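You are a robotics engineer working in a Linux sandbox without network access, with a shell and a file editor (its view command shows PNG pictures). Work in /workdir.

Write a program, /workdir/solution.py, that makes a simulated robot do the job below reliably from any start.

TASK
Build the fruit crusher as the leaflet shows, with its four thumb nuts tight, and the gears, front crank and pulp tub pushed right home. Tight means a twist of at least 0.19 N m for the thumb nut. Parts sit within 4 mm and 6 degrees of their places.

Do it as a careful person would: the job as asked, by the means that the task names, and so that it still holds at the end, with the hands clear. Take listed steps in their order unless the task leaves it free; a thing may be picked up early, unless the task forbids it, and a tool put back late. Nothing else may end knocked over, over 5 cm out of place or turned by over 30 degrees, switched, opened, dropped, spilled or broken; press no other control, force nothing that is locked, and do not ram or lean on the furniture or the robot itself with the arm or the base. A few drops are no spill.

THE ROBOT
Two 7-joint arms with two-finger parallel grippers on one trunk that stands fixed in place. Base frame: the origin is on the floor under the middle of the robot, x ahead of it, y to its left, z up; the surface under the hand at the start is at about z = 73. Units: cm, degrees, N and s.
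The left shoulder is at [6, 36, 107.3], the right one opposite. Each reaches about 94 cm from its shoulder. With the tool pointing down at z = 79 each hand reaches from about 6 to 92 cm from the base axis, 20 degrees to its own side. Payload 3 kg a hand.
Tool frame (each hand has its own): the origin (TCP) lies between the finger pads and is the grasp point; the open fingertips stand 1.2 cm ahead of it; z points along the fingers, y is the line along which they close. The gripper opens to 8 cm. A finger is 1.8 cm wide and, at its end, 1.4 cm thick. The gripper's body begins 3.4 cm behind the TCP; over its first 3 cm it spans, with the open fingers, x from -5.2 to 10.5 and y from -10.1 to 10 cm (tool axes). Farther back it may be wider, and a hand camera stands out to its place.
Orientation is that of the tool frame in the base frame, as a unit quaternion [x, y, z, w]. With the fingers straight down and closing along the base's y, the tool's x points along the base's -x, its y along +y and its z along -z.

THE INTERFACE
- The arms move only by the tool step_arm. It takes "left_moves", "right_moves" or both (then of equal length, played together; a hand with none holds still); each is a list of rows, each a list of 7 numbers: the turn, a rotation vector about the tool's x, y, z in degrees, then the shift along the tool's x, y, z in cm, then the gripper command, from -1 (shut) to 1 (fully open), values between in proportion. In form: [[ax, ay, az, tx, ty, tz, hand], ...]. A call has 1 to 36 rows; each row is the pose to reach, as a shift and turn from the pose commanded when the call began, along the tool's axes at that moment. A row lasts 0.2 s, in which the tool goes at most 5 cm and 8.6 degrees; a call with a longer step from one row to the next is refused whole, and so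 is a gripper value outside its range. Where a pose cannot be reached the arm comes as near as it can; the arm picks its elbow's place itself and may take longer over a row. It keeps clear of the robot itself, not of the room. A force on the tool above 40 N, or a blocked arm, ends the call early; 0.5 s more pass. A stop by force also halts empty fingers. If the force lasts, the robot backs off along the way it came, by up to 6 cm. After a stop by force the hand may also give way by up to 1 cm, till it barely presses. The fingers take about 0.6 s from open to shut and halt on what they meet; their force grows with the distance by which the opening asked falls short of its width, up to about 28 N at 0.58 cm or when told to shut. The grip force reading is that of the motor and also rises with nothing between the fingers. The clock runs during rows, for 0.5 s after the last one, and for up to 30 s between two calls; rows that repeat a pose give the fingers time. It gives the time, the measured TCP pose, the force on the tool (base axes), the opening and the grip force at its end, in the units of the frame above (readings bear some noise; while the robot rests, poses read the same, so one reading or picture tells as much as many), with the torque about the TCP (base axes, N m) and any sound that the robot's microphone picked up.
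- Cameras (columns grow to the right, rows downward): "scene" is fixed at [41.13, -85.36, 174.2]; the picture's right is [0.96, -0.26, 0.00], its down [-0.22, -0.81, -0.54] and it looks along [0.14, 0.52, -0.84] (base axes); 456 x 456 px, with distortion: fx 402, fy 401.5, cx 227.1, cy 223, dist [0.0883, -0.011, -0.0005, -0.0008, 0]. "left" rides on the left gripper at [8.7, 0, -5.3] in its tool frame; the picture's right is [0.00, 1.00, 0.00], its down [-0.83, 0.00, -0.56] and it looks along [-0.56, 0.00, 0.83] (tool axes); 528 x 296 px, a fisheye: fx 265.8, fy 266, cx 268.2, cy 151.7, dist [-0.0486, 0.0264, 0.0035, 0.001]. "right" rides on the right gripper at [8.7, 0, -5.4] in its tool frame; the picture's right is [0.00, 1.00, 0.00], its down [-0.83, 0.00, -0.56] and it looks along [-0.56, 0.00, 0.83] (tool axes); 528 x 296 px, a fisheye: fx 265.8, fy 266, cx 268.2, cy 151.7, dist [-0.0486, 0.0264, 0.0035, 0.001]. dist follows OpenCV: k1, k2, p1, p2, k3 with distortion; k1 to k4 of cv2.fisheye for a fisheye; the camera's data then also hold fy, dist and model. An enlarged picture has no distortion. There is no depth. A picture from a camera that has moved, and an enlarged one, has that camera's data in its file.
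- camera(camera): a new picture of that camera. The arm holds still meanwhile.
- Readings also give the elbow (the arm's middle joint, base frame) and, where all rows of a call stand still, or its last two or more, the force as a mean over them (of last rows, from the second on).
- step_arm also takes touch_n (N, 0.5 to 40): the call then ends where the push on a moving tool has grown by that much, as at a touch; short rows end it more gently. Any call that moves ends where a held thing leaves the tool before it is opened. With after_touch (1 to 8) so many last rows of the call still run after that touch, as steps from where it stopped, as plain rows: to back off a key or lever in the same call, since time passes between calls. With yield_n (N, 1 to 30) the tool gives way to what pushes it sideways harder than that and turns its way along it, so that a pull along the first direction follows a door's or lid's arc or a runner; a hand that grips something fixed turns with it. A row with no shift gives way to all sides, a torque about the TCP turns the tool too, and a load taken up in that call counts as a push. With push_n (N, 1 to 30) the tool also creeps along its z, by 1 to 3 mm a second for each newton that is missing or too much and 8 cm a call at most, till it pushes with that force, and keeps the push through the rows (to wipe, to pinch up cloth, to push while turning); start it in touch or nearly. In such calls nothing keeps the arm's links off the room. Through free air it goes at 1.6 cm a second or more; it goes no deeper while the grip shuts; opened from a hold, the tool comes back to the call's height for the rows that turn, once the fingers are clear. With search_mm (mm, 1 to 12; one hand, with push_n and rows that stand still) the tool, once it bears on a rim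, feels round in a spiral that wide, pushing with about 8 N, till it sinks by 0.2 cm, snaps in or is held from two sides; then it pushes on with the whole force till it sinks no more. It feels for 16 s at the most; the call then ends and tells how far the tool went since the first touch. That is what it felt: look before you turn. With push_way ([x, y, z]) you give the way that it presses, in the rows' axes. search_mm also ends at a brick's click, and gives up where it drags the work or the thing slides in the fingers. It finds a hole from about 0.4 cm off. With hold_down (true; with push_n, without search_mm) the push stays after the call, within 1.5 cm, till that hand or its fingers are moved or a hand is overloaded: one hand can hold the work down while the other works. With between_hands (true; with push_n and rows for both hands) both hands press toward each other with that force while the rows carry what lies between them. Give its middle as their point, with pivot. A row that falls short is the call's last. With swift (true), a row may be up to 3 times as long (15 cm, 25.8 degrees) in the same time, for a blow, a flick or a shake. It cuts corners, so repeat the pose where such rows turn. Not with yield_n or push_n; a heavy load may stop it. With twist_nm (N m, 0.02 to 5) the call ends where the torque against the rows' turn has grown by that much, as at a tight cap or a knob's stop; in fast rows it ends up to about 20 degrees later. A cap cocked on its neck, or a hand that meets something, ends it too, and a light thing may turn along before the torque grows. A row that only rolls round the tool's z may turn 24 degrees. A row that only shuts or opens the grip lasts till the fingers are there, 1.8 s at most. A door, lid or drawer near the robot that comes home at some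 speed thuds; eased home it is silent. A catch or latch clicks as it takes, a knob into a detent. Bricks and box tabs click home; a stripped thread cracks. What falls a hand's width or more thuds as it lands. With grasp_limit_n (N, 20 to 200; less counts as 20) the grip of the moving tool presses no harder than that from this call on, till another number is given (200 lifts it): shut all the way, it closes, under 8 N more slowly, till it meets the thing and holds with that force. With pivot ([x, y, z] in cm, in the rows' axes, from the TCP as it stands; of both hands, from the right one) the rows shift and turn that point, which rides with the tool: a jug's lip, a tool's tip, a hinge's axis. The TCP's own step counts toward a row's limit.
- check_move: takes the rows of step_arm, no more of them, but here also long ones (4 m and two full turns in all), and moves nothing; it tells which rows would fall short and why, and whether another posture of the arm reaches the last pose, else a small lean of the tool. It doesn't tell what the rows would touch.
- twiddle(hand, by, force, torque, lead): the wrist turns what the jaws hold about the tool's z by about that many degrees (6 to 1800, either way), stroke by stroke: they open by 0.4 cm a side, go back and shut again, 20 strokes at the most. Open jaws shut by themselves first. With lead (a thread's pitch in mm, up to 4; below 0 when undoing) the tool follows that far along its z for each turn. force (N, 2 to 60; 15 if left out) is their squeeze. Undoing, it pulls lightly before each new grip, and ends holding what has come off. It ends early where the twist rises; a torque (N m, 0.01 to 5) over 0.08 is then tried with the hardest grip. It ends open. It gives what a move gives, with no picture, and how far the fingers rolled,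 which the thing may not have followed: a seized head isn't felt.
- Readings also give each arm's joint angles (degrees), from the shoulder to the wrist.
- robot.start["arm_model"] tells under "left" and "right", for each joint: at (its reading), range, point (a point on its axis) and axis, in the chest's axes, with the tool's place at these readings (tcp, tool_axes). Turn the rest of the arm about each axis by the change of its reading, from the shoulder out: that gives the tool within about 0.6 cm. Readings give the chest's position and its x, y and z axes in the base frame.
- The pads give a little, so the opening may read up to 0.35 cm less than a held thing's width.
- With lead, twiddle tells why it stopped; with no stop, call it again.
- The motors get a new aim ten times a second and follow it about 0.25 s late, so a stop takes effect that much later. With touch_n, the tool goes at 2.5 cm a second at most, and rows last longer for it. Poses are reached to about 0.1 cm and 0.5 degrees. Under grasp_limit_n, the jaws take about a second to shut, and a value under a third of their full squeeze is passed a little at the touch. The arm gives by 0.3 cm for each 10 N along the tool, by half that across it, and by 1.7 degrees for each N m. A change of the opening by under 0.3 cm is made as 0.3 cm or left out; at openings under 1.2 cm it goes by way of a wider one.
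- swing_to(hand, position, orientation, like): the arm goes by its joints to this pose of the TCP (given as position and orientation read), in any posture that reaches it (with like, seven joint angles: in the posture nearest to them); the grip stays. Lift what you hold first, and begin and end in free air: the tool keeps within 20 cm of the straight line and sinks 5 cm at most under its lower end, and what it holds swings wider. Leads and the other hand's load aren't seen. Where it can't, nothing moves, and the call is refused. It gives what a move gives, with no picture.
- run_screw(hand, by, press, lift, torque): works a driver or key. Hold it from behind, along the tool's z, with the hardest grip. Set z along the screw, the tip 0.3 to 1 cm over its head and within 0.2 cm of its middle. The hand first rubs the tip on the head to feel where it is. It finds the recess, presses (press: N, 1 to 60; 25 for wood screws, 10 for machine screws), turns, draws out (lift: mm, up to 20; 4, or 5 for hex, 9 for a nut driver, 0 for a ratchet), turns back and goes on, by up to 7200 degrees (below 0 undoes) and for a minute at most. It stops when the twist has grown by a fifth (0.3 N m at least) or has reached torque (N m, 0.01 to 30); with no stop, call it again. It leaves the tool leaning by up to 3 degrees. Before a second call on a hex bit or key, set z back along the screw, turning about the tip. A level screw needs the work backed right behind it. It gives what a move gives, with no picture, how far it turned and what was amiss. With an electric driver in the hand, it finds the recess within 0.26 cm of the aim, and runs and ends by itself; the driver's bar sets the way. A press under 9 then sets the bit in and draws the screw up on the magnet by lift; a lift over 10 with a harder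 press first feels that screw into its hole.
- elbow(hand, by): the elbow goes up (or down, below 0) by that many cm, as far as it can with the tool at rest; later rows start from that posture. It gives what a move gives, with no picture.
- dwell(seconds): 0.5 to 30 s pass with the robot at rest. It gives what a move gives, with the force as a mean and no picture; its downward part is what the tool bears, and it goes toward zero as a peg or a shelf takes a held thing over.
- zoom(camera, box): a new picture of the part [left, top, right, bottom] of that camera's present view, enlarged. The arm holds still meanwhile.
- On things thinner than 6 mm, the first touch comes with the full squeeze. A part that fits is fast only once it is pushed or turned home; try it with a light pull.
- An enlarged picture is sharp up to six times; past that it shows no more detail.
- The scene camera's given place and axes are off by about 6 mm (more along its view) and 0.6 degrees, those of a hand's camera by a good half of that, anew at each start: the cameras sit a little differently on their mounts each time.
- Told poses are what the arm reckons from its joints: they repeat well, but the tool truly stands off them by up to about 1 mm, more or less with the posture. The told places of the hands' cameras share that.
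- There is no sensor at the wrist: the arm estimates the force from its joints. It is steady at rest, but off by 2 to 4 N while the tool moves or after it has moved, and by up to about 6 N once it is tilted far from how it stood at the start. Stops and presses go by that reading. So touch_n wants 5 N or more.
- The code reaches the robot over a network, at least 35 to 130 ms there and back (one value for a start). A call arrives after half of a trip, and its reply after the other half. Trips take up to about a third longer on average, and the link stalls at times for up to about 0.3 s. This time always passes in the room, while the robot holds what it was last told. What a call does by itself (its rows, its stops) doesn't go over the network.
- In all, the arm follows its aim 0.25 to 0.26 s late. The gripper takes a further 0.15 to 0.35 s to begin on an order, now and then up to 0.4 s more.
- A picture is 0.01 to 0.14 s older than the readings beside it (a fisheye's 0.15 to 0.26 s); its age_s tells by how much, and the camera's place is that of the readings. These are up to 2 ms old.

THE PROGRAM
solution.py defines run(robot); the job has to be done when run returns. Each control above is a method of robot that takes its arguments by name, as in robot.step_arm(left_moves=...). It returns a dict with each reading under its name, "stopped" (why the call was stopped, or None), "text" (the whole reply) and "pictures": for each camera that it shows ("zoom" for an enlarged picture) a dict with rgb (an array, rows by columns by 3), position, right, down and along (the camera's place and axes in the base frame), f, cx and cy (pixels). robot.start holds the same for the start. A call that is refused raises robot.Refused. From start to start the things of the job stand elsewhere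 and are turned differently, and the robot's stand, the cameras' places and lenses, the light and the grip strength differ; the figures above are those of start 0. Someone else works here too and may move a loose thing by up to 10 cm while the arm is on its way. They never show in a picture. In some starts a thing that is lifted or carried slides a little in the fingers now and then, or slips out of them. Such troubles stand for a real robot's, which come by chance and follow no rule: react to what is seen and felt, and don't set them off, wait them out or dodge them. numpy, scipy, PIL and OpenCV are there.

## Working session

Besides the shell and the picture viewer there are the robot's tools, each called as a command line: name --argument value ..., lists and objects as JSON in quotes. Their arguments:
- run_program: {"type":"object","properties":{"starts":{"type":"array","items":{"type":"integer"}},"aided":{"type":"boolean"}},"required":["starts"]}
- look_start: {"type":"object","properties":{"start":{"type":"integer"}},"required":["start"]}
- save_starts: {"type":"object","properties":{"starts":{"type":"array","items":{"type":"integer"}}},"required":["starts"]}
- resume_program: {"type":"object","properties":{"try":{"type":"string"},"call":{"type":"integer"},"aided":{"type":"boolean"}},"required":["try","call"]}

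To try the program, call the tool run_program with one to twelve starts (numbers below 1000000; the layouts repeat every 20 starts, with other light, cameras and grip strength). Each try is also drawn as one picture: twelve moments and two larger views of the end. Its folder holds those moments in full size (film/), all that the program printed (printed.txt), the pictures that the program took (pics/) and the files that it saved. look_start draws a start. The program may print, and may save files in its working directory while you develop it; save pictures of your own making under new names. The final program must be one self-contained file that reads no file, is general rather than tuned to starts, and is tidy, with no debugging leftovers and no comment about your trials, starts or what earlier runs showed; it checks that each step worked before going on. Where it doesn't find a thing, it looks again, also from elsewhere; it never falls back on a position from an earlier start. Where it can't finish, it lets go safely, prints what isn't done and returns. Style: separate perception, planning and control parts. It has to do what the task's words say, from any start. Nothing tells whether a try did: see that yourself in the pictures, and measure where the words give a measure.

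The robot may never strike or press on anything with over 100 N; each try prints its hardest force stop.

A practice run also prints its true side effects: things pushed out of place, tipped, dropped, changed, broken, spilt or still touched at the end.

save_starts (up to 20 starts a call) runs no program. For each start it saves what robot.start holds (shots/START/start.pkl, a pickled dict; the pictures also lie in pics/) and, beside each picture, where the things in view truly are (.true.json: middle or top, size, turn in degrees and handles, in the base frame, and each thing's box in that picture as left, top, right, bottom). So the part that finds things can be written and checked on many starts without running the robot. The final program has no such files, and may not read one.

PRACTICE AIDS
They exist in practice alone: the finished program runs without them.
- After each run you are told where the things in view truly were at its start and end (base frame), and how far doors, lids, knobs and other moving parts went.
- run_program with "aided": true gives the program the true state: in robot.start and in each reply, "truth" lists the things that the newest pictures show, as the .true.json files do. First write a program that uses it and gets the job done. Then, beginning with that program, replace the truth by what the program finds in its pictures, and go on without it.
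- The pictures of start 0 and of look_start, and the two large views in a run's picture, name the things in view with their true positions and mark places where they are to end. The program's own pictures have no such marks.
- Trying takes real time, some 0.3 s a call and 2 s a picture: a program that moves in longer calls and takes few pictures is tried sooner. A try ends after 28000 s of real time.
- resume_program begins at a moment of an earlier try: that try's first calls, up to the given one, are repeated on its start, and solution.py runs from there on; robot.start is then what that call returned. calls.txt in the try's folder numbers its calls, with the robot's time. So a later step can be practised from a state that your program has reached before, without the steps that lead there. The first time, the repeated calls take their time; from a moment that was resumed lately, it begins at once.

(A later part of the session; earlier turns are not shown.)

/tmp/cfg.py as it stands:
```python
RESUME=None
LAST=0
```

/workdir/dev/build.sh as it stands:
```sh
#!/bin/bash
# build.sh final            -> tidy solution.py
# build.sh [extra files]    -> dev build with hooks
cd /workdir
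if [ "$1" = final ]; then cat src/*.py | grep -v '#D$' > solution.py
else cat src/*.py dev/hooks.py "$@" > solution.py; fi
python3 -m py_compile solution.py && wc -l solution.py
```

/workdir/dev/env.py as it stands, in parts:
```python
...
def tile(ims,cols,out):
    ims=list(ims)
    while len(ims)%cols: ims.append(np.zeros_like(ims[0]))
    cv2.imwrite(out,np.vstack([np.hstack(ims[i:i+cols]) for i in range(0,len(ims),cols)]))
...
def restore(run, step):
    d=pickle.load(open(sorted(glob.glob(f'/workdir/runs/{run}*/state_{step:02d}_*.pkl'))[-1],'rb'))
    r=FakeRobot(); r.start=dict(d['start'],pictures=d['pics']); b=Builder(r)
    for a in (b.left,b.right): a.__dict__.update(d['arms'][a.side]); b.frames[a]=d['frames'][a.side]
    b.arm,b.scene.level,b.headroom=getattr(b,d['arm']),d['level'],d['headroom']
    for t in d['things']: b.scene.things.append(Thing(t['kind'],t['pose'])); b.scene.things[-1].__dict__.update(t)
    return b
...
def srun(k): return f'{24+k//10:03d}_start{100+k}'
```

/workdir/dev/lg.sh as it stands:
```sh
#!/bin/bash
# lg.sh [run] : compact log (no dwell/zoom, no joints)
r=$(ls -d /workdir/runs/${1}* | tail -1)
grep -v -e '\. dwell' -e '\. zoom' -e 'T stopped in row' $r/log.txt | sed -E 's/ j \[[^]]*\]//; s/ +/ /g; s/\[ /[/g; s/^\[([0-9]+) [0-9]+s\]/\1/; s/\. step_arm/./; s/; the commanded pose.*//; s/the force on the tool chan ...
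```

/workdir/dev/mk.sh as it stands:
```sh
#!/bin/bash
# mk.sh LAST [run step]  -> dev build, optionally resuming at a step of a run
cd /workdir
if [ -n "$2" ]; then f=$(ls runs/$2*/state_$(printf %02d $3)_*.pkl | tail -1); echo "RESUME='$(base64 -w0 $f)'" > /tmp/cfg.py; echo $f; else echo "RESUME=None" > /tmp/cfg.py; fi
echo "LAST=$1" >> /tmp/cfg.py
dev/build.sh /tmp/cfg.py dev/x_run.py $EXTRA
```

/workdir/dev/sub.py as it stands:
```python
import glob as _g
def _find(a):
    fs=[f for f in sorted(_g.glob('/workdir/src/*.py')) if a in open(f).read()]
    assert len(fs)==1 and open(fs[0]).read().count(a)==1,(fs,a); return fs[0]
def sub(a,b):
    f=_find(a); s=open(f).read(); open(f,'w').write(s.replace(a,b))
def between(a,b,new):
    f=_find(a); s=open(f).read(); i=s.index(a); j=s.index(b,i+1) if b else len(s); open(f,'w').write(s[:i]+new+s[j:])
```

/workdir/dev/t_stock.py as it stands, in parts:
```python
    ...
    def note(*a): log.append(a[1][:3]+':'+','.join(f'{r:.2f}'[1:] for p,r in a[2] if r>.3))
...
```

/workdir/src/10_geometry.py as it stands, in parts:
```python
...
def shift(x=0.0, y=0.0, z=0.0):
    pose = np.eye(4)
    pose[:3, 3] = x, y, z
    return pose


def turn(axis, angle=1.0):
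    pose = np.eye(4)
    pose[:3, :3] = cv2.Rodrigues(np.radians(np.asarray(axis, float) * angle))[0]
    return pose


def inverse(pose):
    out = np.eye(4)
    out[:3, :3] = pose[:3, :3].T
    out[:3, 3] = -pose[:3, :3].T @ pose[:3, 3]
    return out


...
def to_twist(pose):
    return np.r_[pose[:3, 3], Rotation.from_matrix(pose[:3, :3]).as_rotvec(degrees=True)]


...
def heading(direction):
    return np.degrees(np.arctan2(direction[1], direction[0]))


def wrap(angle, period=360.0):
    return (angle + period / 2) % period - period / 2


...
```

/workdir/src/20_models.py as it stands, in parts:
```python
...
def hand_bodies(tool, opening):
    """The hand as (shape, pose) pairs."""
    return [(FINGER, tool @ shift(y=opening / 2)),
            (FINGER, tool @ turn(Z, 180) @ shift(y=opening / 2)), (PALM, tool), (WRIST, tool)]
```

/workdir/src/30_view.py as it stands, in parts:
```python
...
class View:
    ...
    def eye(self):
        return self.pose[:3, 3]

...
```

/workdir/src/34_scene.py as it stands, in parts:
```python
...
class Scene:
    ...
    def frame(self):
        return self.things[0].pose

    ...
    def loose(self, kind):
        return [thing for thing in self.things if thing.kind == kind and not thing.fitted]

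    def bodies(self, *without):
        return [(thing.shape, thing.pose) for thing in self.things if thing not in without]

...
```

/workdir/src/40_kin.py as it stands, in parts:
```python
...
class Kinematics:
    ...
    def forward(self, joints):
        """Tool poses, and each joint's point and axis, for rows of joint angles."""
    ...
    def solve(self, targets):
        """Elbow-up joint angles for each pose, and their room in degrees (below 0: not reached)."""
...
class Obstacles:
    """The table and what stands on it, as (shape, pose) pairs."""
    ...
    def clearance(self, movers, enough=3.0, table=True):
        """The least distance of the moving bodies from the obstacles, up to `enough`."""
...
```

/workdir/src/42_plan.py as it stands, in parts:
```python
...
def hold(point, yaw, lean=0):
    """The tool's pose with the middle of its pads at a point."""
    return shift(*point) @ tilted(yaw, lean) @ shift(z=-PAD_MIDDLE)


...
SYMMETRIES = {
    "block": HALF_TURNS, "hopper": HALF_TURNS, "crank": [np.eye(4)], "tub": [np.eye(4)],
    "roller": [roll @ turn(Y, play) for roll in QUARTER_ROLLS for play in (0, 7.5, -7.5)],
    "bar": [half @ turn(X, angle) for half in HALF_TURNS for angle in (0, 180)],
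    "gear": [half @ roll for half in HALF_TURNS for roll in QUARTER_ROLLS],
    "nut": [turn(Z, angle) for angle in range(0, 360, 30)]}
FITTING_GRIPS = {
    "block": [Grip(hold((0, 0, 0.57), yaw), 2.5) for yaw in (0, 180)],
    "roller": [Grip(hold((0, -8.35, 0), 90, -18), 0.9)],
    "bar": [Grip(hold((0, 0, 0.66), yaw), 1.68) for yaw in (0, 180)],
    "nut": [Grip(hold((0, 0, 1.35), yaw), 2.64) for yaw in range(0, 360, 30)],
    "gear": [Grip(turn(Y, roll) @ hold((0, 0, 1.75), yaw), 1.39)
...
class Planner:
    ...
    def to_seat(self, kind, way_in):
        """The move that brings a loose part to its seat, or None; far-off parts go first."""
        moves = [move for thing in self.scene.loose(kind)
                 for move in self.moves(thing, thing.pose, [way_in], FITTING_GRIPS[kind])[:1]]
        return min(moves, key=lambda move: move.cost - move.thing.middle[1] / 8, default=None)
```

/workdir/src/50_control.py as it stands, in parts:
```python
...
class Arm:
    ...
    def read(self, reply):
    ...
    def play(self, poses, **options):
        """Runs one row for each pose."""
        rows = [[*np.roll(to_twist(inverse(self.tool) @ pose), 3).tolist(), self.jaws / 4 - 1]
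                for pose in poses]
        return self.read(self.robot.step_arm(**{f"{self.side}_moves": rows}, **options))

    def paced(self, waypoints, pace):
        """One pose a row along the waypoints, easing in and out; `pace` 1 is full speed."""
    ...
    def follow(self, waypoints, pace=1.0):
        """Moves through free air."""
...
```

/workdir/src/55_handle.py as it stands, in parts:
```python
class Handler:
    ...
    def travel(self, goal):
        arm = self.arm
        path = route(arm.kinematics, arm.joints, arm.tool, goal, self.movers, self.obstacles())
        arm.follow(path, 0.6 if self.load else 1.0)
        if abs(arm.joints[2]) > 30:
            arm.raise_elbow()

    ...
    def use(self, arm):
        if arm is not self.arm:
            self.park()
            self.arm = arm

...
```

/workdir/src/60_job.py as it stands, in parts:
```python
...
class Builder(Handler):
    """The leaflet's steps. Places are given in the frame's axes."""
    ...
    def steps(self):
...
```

View /workdir/view/a.png

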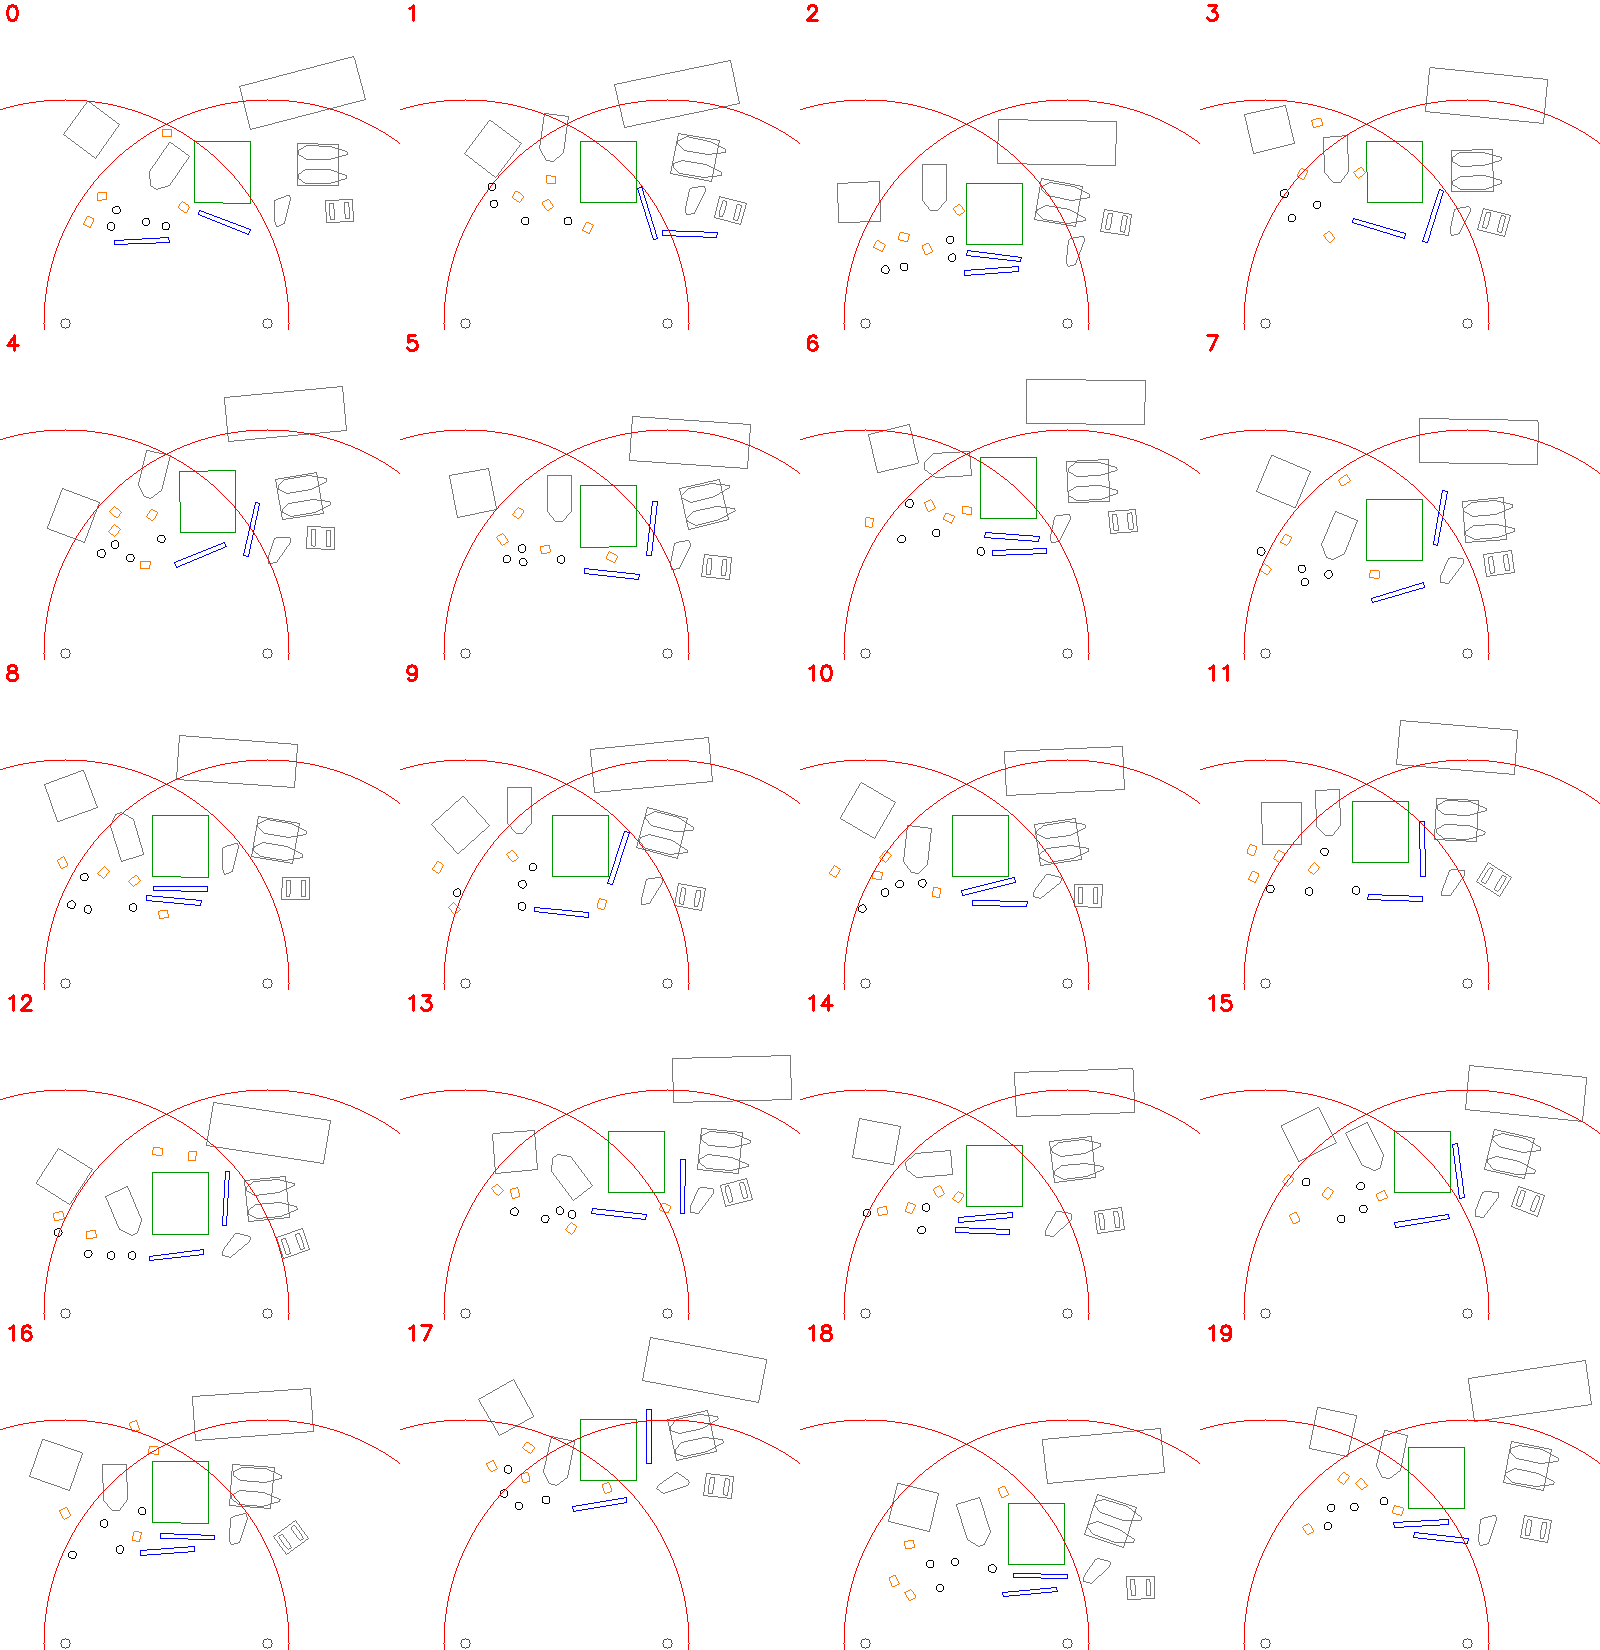

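```bash
cd /workdir && cat > /tmp/t.py <<'E'
exec(open('/workdir/dev/env.py').read())
class Stop(Exception): pass
def fetch(self,kind,way):
    W=[self.scene.frame@p for p in way]
    m=self.planner.to_seat(kind,W)
    if m: t=m.thing; out.append(f'{kind[:2]}{m.arm.side[0].upper()}{m.cost:.0f}')
    else:
        t=self.scene.loose(kind)[0]; G=FITTING_GRIPS[kind]; ob=Obstacles(self.scene.level,self.scene.bodies(t))
        s=''
        for a in (self.left,self.right):
            put=max(a.kinematics.solve([p@g.pose for p in W])[1].min() for g in G)
            P=[(t.pose@y@g.pose,g) for g in G for y in SYMMETRIES[kind] if (t.pose@y@g.pose)[2,2]<-.6][:24]
            R=a.kinematics.solve([p for p,g in P])[1]; C=np.array([ob.clearance(hand_bodies(p,g.width+1.2),1,False) for p,g in P])
            s+=f' {a.side[0]}:put{put:.0f} pick{R.max():.0f}'
        out.append(f'\n    [{kind}{s} clr{C.max():.1f}]')
    t.fitted=True; t.pose=W[-1]
    if kind=='crank': t.pose=t.pose@turn(Y,90)
    if kind=='gear': t.pose=shift(y=1.6)@t.pose
    if kind=='nut': t.pose=shift(z=-1.4)@t.pose
    raise Stop
Builder.fetch=fetch; Builder.use=Builder.read_bore=Builder.look=Builder.shaft_roll=lambda *a:0
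for k in map(int,sys.argv[1:]):
    b=restore(srun(k),1); out=[]; t0=time.time()
    for n,f,a in b.steps()[1:]:
        try: f(*a)
        except Stop: pass
    print(k,round(time.time()-t0),' '.join(sorted(out,key=lambda s:s[0]=='\n')),flush=True)
E
python3 /tmp/t.py $(seq 0 9) > /tmp/a.txt & python3 /tmp/t.py $(seq 10 19) > /tmp/b.txt; wait; cat /tmp/a.txt /tmp/b.txt
```

```text
0 3 blR2 blR2 roR2 roR3 baR2 nuR0 nuR0 nuR0 nuR0 geR2 geR2 crR1 hoL1 tuL2 
    [block l:put-99 pick24 r:put67 pick25 clr-0.3] 
    [block l:put3 pick59 r:put63 pick50 clr-0.0] 
    [bar l:put-99 pick50 r:put68 pick36 clr-1.1]
1 3 blR1 blR1 blR2 blR1 roR2 roR2 baR2 baR2 nuR0 nuL1 nuR0 nuL0 geR2 geR2 crR1 hoL1 
    [tub l:put22 pick55 r:put-2 pick47 clr1.0]
2 5 blR2 blR1 blR1 roR2 baL2 nuR0 nuR0 nuR0 geR2 geR2 hoL1 
    [block l:put68 pick51 r:put55 pick55 clr-1.1] 
    [roller l:put-30 pick-99 r:put53 pick48 clr-1.2] 
    [bar l:put67 pick50 r:put61 pick32 clr-1.8] 
    [nut l:put76 pick42 r:put37 pick52 clr0.1] 
    [crank l:put-19 pick12 r:put46 pick-99 clr1.0] 
    [tub l:put-0 pick38 r:put-9 pick37 clr1.0]
3 4 blL1 blR1 roR2 roR2 baR3 baR2 nuL0 nuR1 nuR1 nuR0 geR2 geR2 crR2 hoL1 
    [block l:put30 pick39 r:put70 pick-99 clr0.5] 
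    [block l:put45 pick56 r:put65 pick52 clr-0.9] 
    [tub l:put21 pick46 r:put5 pick52 clr1.0]
4 3 blR2 blR1 blR1 roR2 roR2 nuR0 nuR0 nuR0 nuR0 geR2 geR2 crR2 hoL1 
    [block l:put31 pick46 r:put64 pick46 clr-1.2] 
    [bar l:put53 pick-8 r:put73 pick42 clr-0.9] 
    [bar l:put21 pick59 r:put69 pick40 clr-0.8] 
    [tub l:put22 pick51 r:put-3 pick41 clr1.0]
5 3 blR1 blR1 roR2 roR2 baL2 nuR0 nuR0 nuR0 nuR0 geR2 geR2 crR2 hoL1 
    [block l:put31 pick52 r:put64 pick41 clr-0.6] 
    [block l:put45 pick56 r:put60 pick37 clr-2.3] 
    [bar l:put38 pick-8 r:put65 pick42 clr-1.3] 
    [tub l:put16 pick49 r:put-12 pick48 clr0.5]
6 3 blL1 blR1 blR1 blL4 roR2 baR2 baR2 nuR0 nuL0 nuR0 nuR0 geR2 geR2 crR1 hoL1 tuL2 
    [roller l:put-99 pick-99 r:put58 pick60 clr0.1]
7 3 blR2 blL1 blR1 roR2 roR2 baL2 nuL0 nuR0 nuR0 nuR0 geR2 geR2 hoL1 
    [block l:put63 pick47 r:put58 pick42 clr-2.4] 
    [bar l:put61 pick9 r:put63 pick47 clr-0.5] 
    [crank l:put-22 pick-11 r:put56 pick5 clr1.0] 
    [tub l:put7 pick27 r:put-13 pick8 clr1.0]
8 3 blL1 blR1 blR2 blR2 roR2 roR2 baR3 nuR0 nuL0 nuR1 nuR0 geR2 geR2 crR2 hoL1 
    [bar l:put60 pick51 r:put68 pick43 clr-1.7] 
    [tub l:put10 pick42 r:put-2 pick-99 clr1.0]
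9 3 blL2 blL1 blR1 roR2 roR2 baR2 nuL1 nuR0 nuR0 nuR0 geR3 geR3 crR3 hoL1 
    [block l:put59 pick0 r:put63 pick-99 clr1.0] 
    [bar l:put60 pick45 r:put68 pick46 clr-1.8] 
    [tub l:put10 pick45 r:put-1 pick41 clr1.0]
10 3 blL2 blL2 blR2 roR2 roR2 baR3 nuR1 nuR0 nuR0 nuL0 geR2 geR2 crR2 hoL0 
    [block l:put59 pick44 r:put63 pick9 clr-0.1] 
    [bar l:put61 pick54 r:put68 pick42 clr-2.2] 
    [tub l:put11 pick30 r:put-0 pick30 clr1.0]
11 3 blL2 blL3 roR2 roR2 baL2 nuL1 nuR0 nuR0 nuL0 geR2 geR2 crR2 hoL0 
    [block l:put44 pick46 r:put69 pick-99 clr-0.1] 
    [block l:put57 pick44 r:put67 pick-99 clr-2.1] 
    [bar l:put51 pick39 r:put72 pick48 clr-0.8] 
    [tub l:put19 pick46 r:put11 pick46 clr1.0]
12 3 blR2 blL2 roR2 roR3 baL3 nuR0 nuR0 nuR0 hoL0 
    [block l:put62 pick43 r:put60 pick57 clr-0.2] 
    [block l:put66 pick32 r:put57 pick-99 clr-2.2] 
    [bar l:put64 pick45 r:put62 pick41 clr-0.7] 
    [nut l:put73 pick7 r:put54 pick-5 clr1.0] 
    [gear l:put63 pick-99 r:put61 pick22 clr1.0] 
    [gear l:put68 pick-99 r:put77 pick30 clr1.0] 
    [crank l:put-22 pick-21 r:put55 pick-99 clr1.0] 
    [tub l:put-5 pick-9 r:put-16 pick46 clr-0.3]
13 3 blR2 blR1 blR3 roR2 nuR0 nuR0 nuR0 nuR0 geR2 geR2 crR1 hoR1 tuL2 
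    [block l:put-99 pick44 r:put62 pick34 clr-1.4] 
    [roller l:put-99 pick-99 r:put67 pick60 clr-0.1] 
    [bar l:put26 pick52 r:put69 pick36 clr-1.2] 
    [bar l:put-99 pick-99 r:put67 pick43 clr-0.1]
14 4 blR2 blL2 blR2 roR2 roR2 nuL0 nuR0 nuR1 nuR0 geR2 geR2 hoL1 
    [block l:put57 pick52 r:put62 pick56 clr-1.4] 
    [bar l:put64 pick53 r:put71 pick42 clr-2.1] 
    [bar l:put51 pick49 r:put67 pick39 clr-0.4] 
    [crank l:put-26 pick-20 r:put60 pick14 clr1.0] 
    [tub l:put14 pick62 r:put-9 pick-29 clr1.0]
15 3 blL2 blR2 blR2 blL4 roR2 roR3 baR2 nuR0 nuR0 nuR0 nuR0 geR2 geR2 crR1 hoL1 
    [bar l:put-99 pick-99 r:put68 pick49 clr-1.8] 
    [tub l:put23 pick24 r:put-10 pick48 clr-0.5]
16 7 blL1 blR1 roR2 roR2 baR2 nuR0 nuR0 nuR0 geR2 geR2 crR1 hoL1 
    [block l:put44 pick-99 r:put69 pick-99 clr1.0] 
    [block l:put57 pick30 r:put67 pick-8 clr-1.3] 
    [bar l:put51 pick57 r:put72 pick46 clr-0.9] 
    [nut l:put68 pick55 r:put71 pick55 clr-1.6] 
    [tub l:put19 pick39 r:put10 pick46 clr1.0]
17 3 blR2 blL3 roR2 nuL0 nuR1 geR2 geR2 crR1 hoL1 tuL1 
    [block l:put-99 pick41 r:put45 pick-99 clr1.0] 
    [block l:put-99 pick34 r:put60 pick59 clr-1.6] 
    [roller l:put-99 pick-99 r:put-99 pick-99 clr1.0] 
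    [bar l:put-99 pick-99 r:put42 pick37 clr-1.7] 
    [bar l:put-99 pick47 r:put53 pick53 clr-0.3] 
    [nut l:put-99 pick59 r:put-99 pick52 clr1.0] 
    [nut l:put-99 pick56 r:put75 pick-99 clr1.0]
18 3 blR2 blR2 blL3 roR2 roR2 baL2 nuR0 nuR0 nuR0 nuL0 geR2 geR4 hoR1 
    [block l:put34 pick37 r:put36 pick52 clr-2.1] 
    [bar l:put28 pick50 r:put49 pick-99 clr-1.8] 
    [crank l:put-99 pick-99 r:put34 pick-99 clr1.0] 
    [tub l:put9 pick13 r:put-99 pick36 clr1.0]
19 3 blR2 blR2 blR2 roR2 roR2 baR2 nuR0 nuR0 nuR0 nuR0 geR2 geR2 crR1 hoL1 tuL1 
    [block l:put-99 pick51 r:put66 pick52 clr-0.3] 
    [bar l:put-99 pick45 r:put72 pick43 clr-1.9]
```

```bash
cd /workdir && cat > /tmp/t.py <<'E'
exec(open('/workdir/dev/env.py').read())
b=restore(srun(12),1); F=b.scene.frame
for a in (b.left,b.right):
    K=a.kinematics; print(a.side,K.low,K.high); 
    if a is b.left: print(K.points.round(1).tolist(),K.tool[:3,3])
    for x,lean in ((-26,0),(-26,-10),(-19,-30),(-10,-30)):
        j,r=K.solve([F@hold((x,0,5.2),0,lean)]); print(' tub',x,lean,j.round(),r.round())
K=b.right.kinematics
for t in b.scene.loose('crank')+b.scene.loose('gear')[:1]:
    for back in (0,7.5):
      for g in FITTING_GRIPS[t.kind][:2]:
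        P=[t.pose@s@g.pose@shift(z=-back) for s in SYMMETRIES[t.kind] if (t.pose@s@g.pose)[2,2]<-.6][:1]
        j,r=K.solve(P); print(t.kind,P[0][:3,3].round(),j.round(),r.round())
for z in (74.5,82,90,100):
  for lean in (-30,-15,0,15,30):
    D=np.arange(5,110,1.); r=K.solve([hold((6+d,-36,z),0,lean) for d in D])[1]; print(z,lean,D[r>2][[0,-1]],end=' | ')
  print()
E
python3 /tmp/t.py
```

```text
left [-164.  -99. -164.    6. -164.  -33. -209.] [164.  99. 164. 174. 164. 179. 119.]
[[6.0, 36.0, 107.3], [6.0, 36.0, 107.3], [6.3, 36.0, 138.9], [14.5, 34.9, 138.8], [53.1, 29.9, 134.0], [53.1, 29.9, 134.0], [61.9, 28.7, 123.3]] [ 61.86149505  28.7252497  113.32      ]
 tub -26 0 [[ 72.  18.   0. 149.   0.  13.  72.]] [32.]
 tub -26 -10 [[ 70.  18.  -1. 148. -41.  14. 110.]] [-6.]
 tub -19 -30 [[  67.   21.   -1.  141.  -80.   27. -218.]] [-24.]
 tub -10 -30 [[ 57.  25.  -1. 134. -84.  24. 135.]] [-31.]
right [-164.  -99. -164.    6. -164.  -33. -209.] [164.  99. 164. 174. 164. 179. 119.]
 tub -26 0 [[ 67.  10.   0. 165.   1.   5.  66.]] [26.]
 tub -26 -10 [[ 60.  11.  -1. 160. -69.   9. 127.]] [-23.]
 tub -19 -30 [[  59.   14.   -1.  154.  -98.   25. -206.]] [-12.]
 tub -10 -30 [[  47.   18.   -1.  146. -104.   22. -213.]] [-19.]
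crank [ 27. -21.  75.] [[ 35.  19.  -0. 174.   0. -14. -41.]] [-99.]
crank [ 27. -21.  82.] [[ 34. -10.   0. 174.  -1.   9. -40.]] [-99.]
gear [ 29. -43.  79.] [[  -4.    5.   -2.  167.  131.    9. -155.]] [22.]
gear [ 29. -43.  79.] [[ -4.   5.  -2. 167. 131.   9.  25.]] [22.]
gear [ 28. -43.  86.] [[-27. -99.   1. 174.  13.  72. -49.]] [-99.]
gear [ 28. -43.  86.] [[-27. -99.   1. 174.  13.  72. 131.]] [-99.]
74.5 -30 [52. 87.] | 74.5 -15 [33. 84.] | 74.5 0 [27. 79.] | 74.5 15 [23. 73.] | 74.5 30 [17. 67.] | 
82 -30 [44. 88.] | 82 -15 [35. 85.] | 82 0 [30. 80.] | 82 15 [25. 74.] | 82 30 [19. 68.] | 
90 -30 [40. 89.] | 90 -15 [36. 85.] | 90 0 [31. 80.] | 90 15 [24. 74.] | 90 30 [19. 68.] | 
100 -30 [39. 89.] | 100 -15 [33. 84.] | 100 0 [26. 79.] | 100 15 [19. 73.] | 100 30 [13. 67.] | 
```

```bash
cd /workdir && cat > /tmp/x.py <<'E'
def exp(self):
    F=self.scene.frame
    for arm in (self.left,self.right):
        self.use(arm)
        self.travel(F@hold((-20,0,12),0,0))
        path=[F@hold((-20,0,12),0,-25),F@hold((-19,0,7),0,-25),F@hold((-12,0,7),0,-25)]
        rows=[[*np.roll(to_twist(inverse(arm.tool)@p),3).tolist(),1] for p in path]
        r=self.robot.check_move(**{arm.side+'_moves':rows}); note({k:v for k,v in r.items() if k!='truth'})
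        try:
            for p in path: arm.follow([p],.5); note('J',arm.joints)
        except Setback as e: note(e,arm.joints)
        arm.play(arm.paced([F@hold((-20,0,12),0,0)],.5)); note('J',arm.joints)
        for path in ([hold((120,0,90),0,0)],[F@hold((-20,0,12),y,0) for y in (-60,-120,-180)],[F@hold((-20,0,12),y,0) for y in (60,120,180,240)],[hold((10,0,90),0,0)]):
            rows=[[*np.roll(to_twist(inverse(arm.tool)@p),3).tolist(),1] for p in path]
            r=self.robot.check_move(**{arm.side+'_moves':rows}); note({k:v for k,v in r.items() if k!='truth'})
Builder.steps=lambda s:[0*('',)+('s',None,()),('exp',lambda:exp(s),())]
E
EXTRA=/tmp/x.py dev/mk.sh 1 025_start112 1
```

```text
runs/025_start112/state_01_72.pkl
1713 solution.py
```

resume_program --try "025_start112" --call 72 --aided true

```text
start 112: the program ran to its end; ended at 130 s after 24 calls; force stops 0; side effects: none; picture: runs/026_start112/film.png
truly, at the start (base frame, cm): bearing block middle [33.9, 26.7, 74.3], turned 3.0 degrees; bearing block middle [40.6, 38.3, 74.3], turned 12.0 degrees; bearing block middle [63.7, 2.9, 74.3], turned 171.0 degrees; bearing block middle [62.2, -9.2, 74.3], turned 88.0 degrees; fluted roller middle [42.8, -37.8, 76.6], turned 5.0 degrees; gear middle [30.0, -42.5, 77.1], turned 19.0 degrees; keeper bar middle [47.1, -21.1, 73.5], turned -93.0 degrees; fluted roller middle [51.2, -37.0, 76.6], turned -175.0 degrees; gear middle [31.7, -47.6, 77.1], turned 19.0 degrees; keeper bar middle [26.6, -3.5, 73.5], turned 7.0 degrees; crank middle [30.0, -24.8, 74.1], turned -15.0 degrees; hopper middle [54.7, 36.3, 76.9], turned -122.0 degrees; pulp tub middle [41.7, 14.4, 75.5], turned -66.0 degrees; thumb nut middle [34.7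, 38.5, 74.6], turned -106.0 degrees; thumb nut middle [27.1, 27.8, 74.6], turned -147.0 degrees; thumb nut middle [26.5, 19.5, 74.6], turned -69.0 degrees
truly, at the end (base frame, cm): bearing block middle [33.9, 26.7, 74.3], turned 3.0 degrees; bearing block middle [40.6, 38.3, 74.3], turned 12.0 degrees; bearing block middle [63.7, 2.9, 74.3], turned 171.0 degrees; bearing block middle [62.2, -9.2, 74.3], turned 88.0 degrees; fluted roller middle [42.8, -37.8, 76.6], turned 5.0 degrees; gear middle [30.0, -42.5, 77.1], turned 19.0 degrees; keeper bar middle [47.1, -21.1, 73.5], turned -93.0 degrees; fluted roller middle [51.2, -37.0, 76.6], turned -175.0 degrees; gear middle [31.7, -47.6, 77.1], turned 19.0 degrees; keeper bar middle [26.6, -3.5, 73.5], turned 7.0 degrees; crank middle [30.0, -24.8, 74.1], turned -15.0 degrees; hopper middle [54.7, 36.3, 76.9], turned -122.0 degrees; pulp tub middle [41.7, 14.4, 75.5], turned -66.0 degrees; thumb nut middle [34.7, 38.5, 74.6], turned -106.0 degrees; thumb nut middle [27.1, 27.8, 74.6], turned -147.0 degrees; thumb nut middle [26.5, 19.5, 74.6], turned -69.0 degrees
```

```bash
cd /workdir && dev/lg.sh 026 420 | grep -v check_move
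```

```text
72 ===== 1 exp ()
73 . l 10 [9.19 -28.98 -33.01 -12.73 -23.33 22.06 1. ] p [25.02 -4.95 85.49] F [0. 0.3 0. ] w 8.0 g 0.2 
74 {'stopped': None, 'text': 'every row is in reach', 'every row is in reach': '', 'pictures': {}}
75 . l 9 [-0.22 -25.38 0.08 0.03 0.03 0.13 1. ] p [25.02 -4.96 85.41] F [1.1 -1.3 0.1] w 8.0 g 0.0 
75 J [86.6 8.6 -19.7 147.3 -56. 24.7 119. ]
76 . l 5 [0.01 0.26 0.02 1.28 0.04 4.98 1. ] p [26.02 -4.91 80.27] F [-0.2 -1.4 -0.3] w 8.0 g 0.1 
76 J [104.6 21.9 -38.7 145.6 -50.5 12.3 118.2]
77 . l 6 [0.12 -0.22 -0. -6.36 -0.01 2.83 1. ] p [32.99 -4.94 80.39] F [0.1 -0.2 0.3] w 8.0 g 0.0 
77 J [103.3 27.9 -44. 142.9 -35. 6.3 99.2]
78 . l 8 [0.12 25.14 0.03 5. 0.04 -7.86 1. ] p [25.06 -4.87 85.41] F [0.3 -0.7 0.6] w 8.0 g 0.0 
78 J [75.9 8.1 -10.3 147.3 3.8 24.3 61.9]
79 {'stopped': None, 'text': 'left hand would fall short: row 1 (row 1: the arm is stretched; short by 43.0 cm and 0.0 degrees; no clear posture reaches the last pose from here)', 'left hand would fall short': 'row 1 (row 1: the arm is stretched; short by 43.0 cm and 0.0 degrees; no clear posture reaches the last pose from here)', 'pictures': {}}
80 {'stopped': None, 'text': 'every row is in reach', 'every row is in reach': '', 'pictures': {}}
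81 {'stopped': None, 'text': "left hand would fall short: row 2, 3 (row 2: the arm would meet the robot's body; short by 0.0 cm and 19.0 degrees; another posture of the arm reaches the last pose)", 'left hand would fall short': "row 2, 3 (row 2: the arm would meet the robot's body; short by 0.0 cm and 19.0 degrees; another posture of the arm reaches the last pose)", 'pictures': {}}
82 {'stopped': None, 'text': 'every row is in reach', 'every row is in reach': '', 'pictures': {}}
83 . l 11 [2.11 0.76 -14.1 -22.9 31.95 -12.85 1. ] p [48.13 27.07 98.14] F [0.4 -1.2 0.3] w 8.0 g 0.1 
84 . l 11 [-2.07 -1.63 -16.2 9.61 37.68 -14.8 1. ] p [29.79 61.97 111.59] F [0.6 -0.2 0.3] w 8.0 g 0.0 
85 . elbow l 0 {'by': 30} p [29.9 61.88 111.61] F [-0.3 -0.6 1. ] w 8.0 g 0.0 
85 T left hand out of reach, approached as far as the arm can: row 1
86 . r 20 [0.25 0.42 -30.1 32.92 46.71 26.25 1. ] p [24.87 -4.98 85.28] F [0.4 -0.7 -0.3] w 7.97 g 0.0 
87 . elbow r 0 {'by': 30} p [24.88 -4.98 85.29] F [0.3 -0.6 -0.3] w 7.97 g 0.0 
87 T right hand out of reach, approached as far as the arm can: row 1
88 {'stopped': None, 'text': 'every row is in reach', 'every row is in reach': '', 'pictures': {}}
89 . r 9 [-0.16 -25.27 -0.17 -0.11 0.06 -0.07 1. ] p [25.04 -4.91 85.4 ] F [0.2 -0.4 -1.8] w 7.97 g 0.1 
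89 J [-13.3 -44.6 104. 162. 69.4 19.4 26.4]
90 . r 5 [0.15 0.03 0.11 1.27 -0.02 4.97 1. ] p [25.96 -4.99 80.29] F [0.2 -0.7 0.1] w 7.97 g 0.1 
90 J [-30.7 -44.8 122.1 155.8 85.9 12.1 12.9]
91 . r 6 [0.15 0.03 0.11 -6.39 0.05 2.91 1. ] p [32.98 -4.92 80.39] F [0.2 -1.4 -1. ] w 7.97 g 0.0 
91 J [-43.5 -48.7 121.4 149.3 91.4 15. -2.1]
92 . r 8 [0.12 24.9 0.14 5.03 0.03 -7.84 1. ] p [25.08 -4.9 85.38] F [0.9 -1.8 1.5] w 7.97 g 0.0 
92 J [-21.4 -34.4 92.2 157.3 61.7 39.8 16.2]
93 {'stopped': None, 'text': 'right hand would fall short: row 1 (row 1: the arm is stretched; short by 41.0 cm and 0.0 degrees; no clear posture reaches the last pose from here)', 'right hand would fall short': 'row 1 (row 1: the arm is stretched; short by 41.0 cm and 0.0 degrees; no clear posture reaches the last pose from here)', 'pictures': {}}
94 {'stopped': None, 'text': 'right hand would fall short: row 2, 3 (row 2: joint 7 at its end (1 is at the shoulder); short by 0.0 cm and 7.0 degrees; another posture of the arm reaches the last pose)', 'right hand would fall short': 'row 2, 3 (row 2: joint 7 at its end (1 is at the shoulder); short by 0.0 cm and 7.0 degrees; another posture of the arm reaches the last pose)', 'pictures': {}}
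95 {'stopped': None, 'text': 'right hand would fall short: row 3, 4 (row 3: joint 7 at its end (1 is at the shoulder); short by 0.0 cm and 67.0 degrees; another posture of the arm reaches the last pose)', 'right hand would fall short': 'row 3, 4 (row 3: joint 7 at its end (1 is at the shoulder); short by 0.0 cm and 67.0 degrees; another posture of the arm reaches the last pose)', 'pictures': {}}
96 {'stopped': None, 'text': 'every row is in reach', 'every row is in reach': '', 'pictures': {}}
```

```bash
cd /workdir
cat > /tmp/e.py <<'E'
exec(open('/workdir/dev/sub.py').read())
between('''    def solve(self, targets):''','def bounds','''    def _descend(self, joints, targets, ease, low, high):
        """Moves the joints toward the targets within limits. Tells which have arrived."""
        for _ in range(22):
            poses, points, axes = self.forward(joints)
            spin = Rotation.from_matrix(targets[:, :3, :3] @ poses[:, :3, :3].transpose(0, 2, 1))
            error = np.c_[(targets[:, :3, 3] - poses[:, :3, 3]) / 30, spin.as_rotvec()][..., None]
            levers = np.cross(axes, poses[:, None, :3, 3] - points) / 30
            jacobian = np.concatenate([levers, axes], axis=2)
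            free = ease * np.where((joints > low) & (joints < high), 1, 0.05)
            jacobian = jacobian * free[..., None]
            damping = 0.001 + 0.02 * np.abs(error).max(axis=1, keepdims=True)
            normal = jacobian.transpose(0, 2, 1) @ jacobian + damping * np.eye(6)
            step = np.degrees(jacobian @ np.linalg.solve(normal, error))[..., 0] * free
            step *= np.minimum(1, 20 / (np.abs(step).max(axis=1, keepdims=True) + 1e-9))
            joints = np.clip(joints + step, low, high)
        return joints, np.abs(error).max(axis=(1, 2)) < 0.006

    def _room(self, joints):
        room = np.minimum(joints - self.low, self.high - joints)
        room[:, 2] = 40 - np.abs(joints[:, 2]) / 2
        room[:, 3] = np.minimum(3 * room[:, 3], joints[:, 3] - 33)
        room[:, 4] -= 50
        room[:, 6] -= 15
        return room.min(axis=1)

    def solve(self, targets):
        """Joint angles for each pose, and their room in degrees (below 0: not reached).

        The elbow stays up, unless swinging it aside spares the wrist its limits.
        """
        targets = np.array(targets)
        joints = np.tile([0, 10, 0, 115, 0, 60, 0.0], (len(targets), 1))
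        wrists = targets[:, :3, 3] - 20 * targets[:, :3, 2]
        joints[:, 0] = self.axes[0, 2] * heading((wrists - self.shoulder).T)
        poses, _, axes = self.forward(joints)
        rest = Rotation.from_matrix(targets[:, :3, :3] @ poses[:, :3, :3].transpose(0, 2, 1))
        joints[:, 6] = np.einsum("ij,ij->i", rest.as_rotvec(degrees=True), axes[:, 6])
        spin_freely = np.eye(7)[6] * 360
        joints, arrived = self._descend(joints, targets, np.array([1, 1, 0.1, 1, 1, 1, 1]),
                                        self.low - spin_freely, self.high + spin_freely)
        middle = (self.low[6] + self.high[6]) / 2
        joints[:, 6] = middle + wrap(joints[:, 6] - middle)
        room = np.where(arrived, self._room(joints), -99)
        cramped = np.flatnonzero(arrived & (room < 6) & (joints[:, 3] > 90))
        if len(cramped):
            margin = np.array([10, 10, 0, 3, 70, 10, 25])
            swung, arrived = self._descend(joints[cramped], targets[cramped], np.ones(7),
                                           self.low + margin, self.high - margin)
            better = arrived & (self._room(swung) > 6)
            joints[cramped[better]], room[cramped[better]] = swung[better], 6
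        return joints, room


''')
E
python3 /tmp/e.py; python3 /tmp/t.py | cut -c1-120
```

```text
left [-164.  -99. -164.    6. -164.  -33. -209.] [164.  99. 164. 174. 164. 179. 119.]
[[6.0, 36.0, 107.3], [6.0, 36.0, 107.3], [6.3, 36.0, 138.9], [14.5, 34.9, 138.8], [53.1, 29.9, 134.0], [53.1, 29.9, 134.
 tub -26 0 [[ 72.  18.   0. 149.   0.  13.  72.]] [32.]
 tub -26 -10 [[ 92.  19. -19. 150. -20.  10.  94.]] [6.]
 tub -19 -30 [[  67.   21.   -0.  141.  -80.   27. -218.]] [-24.]
 tub -10 -30 [[110.  38. -49. 142. -23.  -0.  94.]] [6.]
right [-164.  -99. -164.    6. -164.  -33. -209.] [164.  99. 164. 174. 164. 179. 119.]
 tub -26 0 [[ 67.  10.   0. 165.   1.   5.  66.]] [26.]
 tub -26 -10 [[109.  14. -42. 166. -25.  -0.  94.]] [6.]
 tub -19 -30 [[  59.   14.   -0.  154.  -98.   25. -206.]] [-12.]
 tub -10 -30 [[  47.   18.   -0.  146. -104.   22. -213.]] [-19.]
crank [ 27. -21.  75.] [[ 35.  19.   0. 174.   1. -14. -41.]] [-99.]
crank [ 27. -21.  82.] [[ 34.  -5.  -0. 174.  -1.  11. -40.]] [-99.]
gear [ 29. -43.  79.] [[  -6.    5.   -0.  167.  131.    8. -155.]] [-17.]
gear [ 29. -43.  79.] [[ -6.   5.  -0. 167. 131.   8.  24.]] [-17.]
gear [ 28. -43.  86.] [[   6.  -12.   -5.  174.  114.    1. -132.]] [-99.]
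gear [ 28. -43.  86.] [[  6. -12.  -5. 174. 114.   1.  48.]] [-99.]
74.5 -30 [52. 87.] | 74.5 -15 [33. 84.] | 74.5 0 [27. 79.] | 74.5 15 [23. 74.] | 74.5 30 [17. 68.] | 
82 -30 [44. 88.] | 82 -15 [35. 85.] | 82 0 [30. 80.] | 82 15 [25. 74.] | 82 30 [19. 68.] | 
90 -30 [40. 89.] | 90 -15 [36. 85.] | 90 0 [31. 80.] | 90 15 [24. 74.] | 90 30 [19. 68.] | 
100 -30 [39. 89.] | 100 -15 [33. 84.] | 100 0 [26. 79.] | 100 15 [19. 73.] | 100 30 [13. 67.] | 
```

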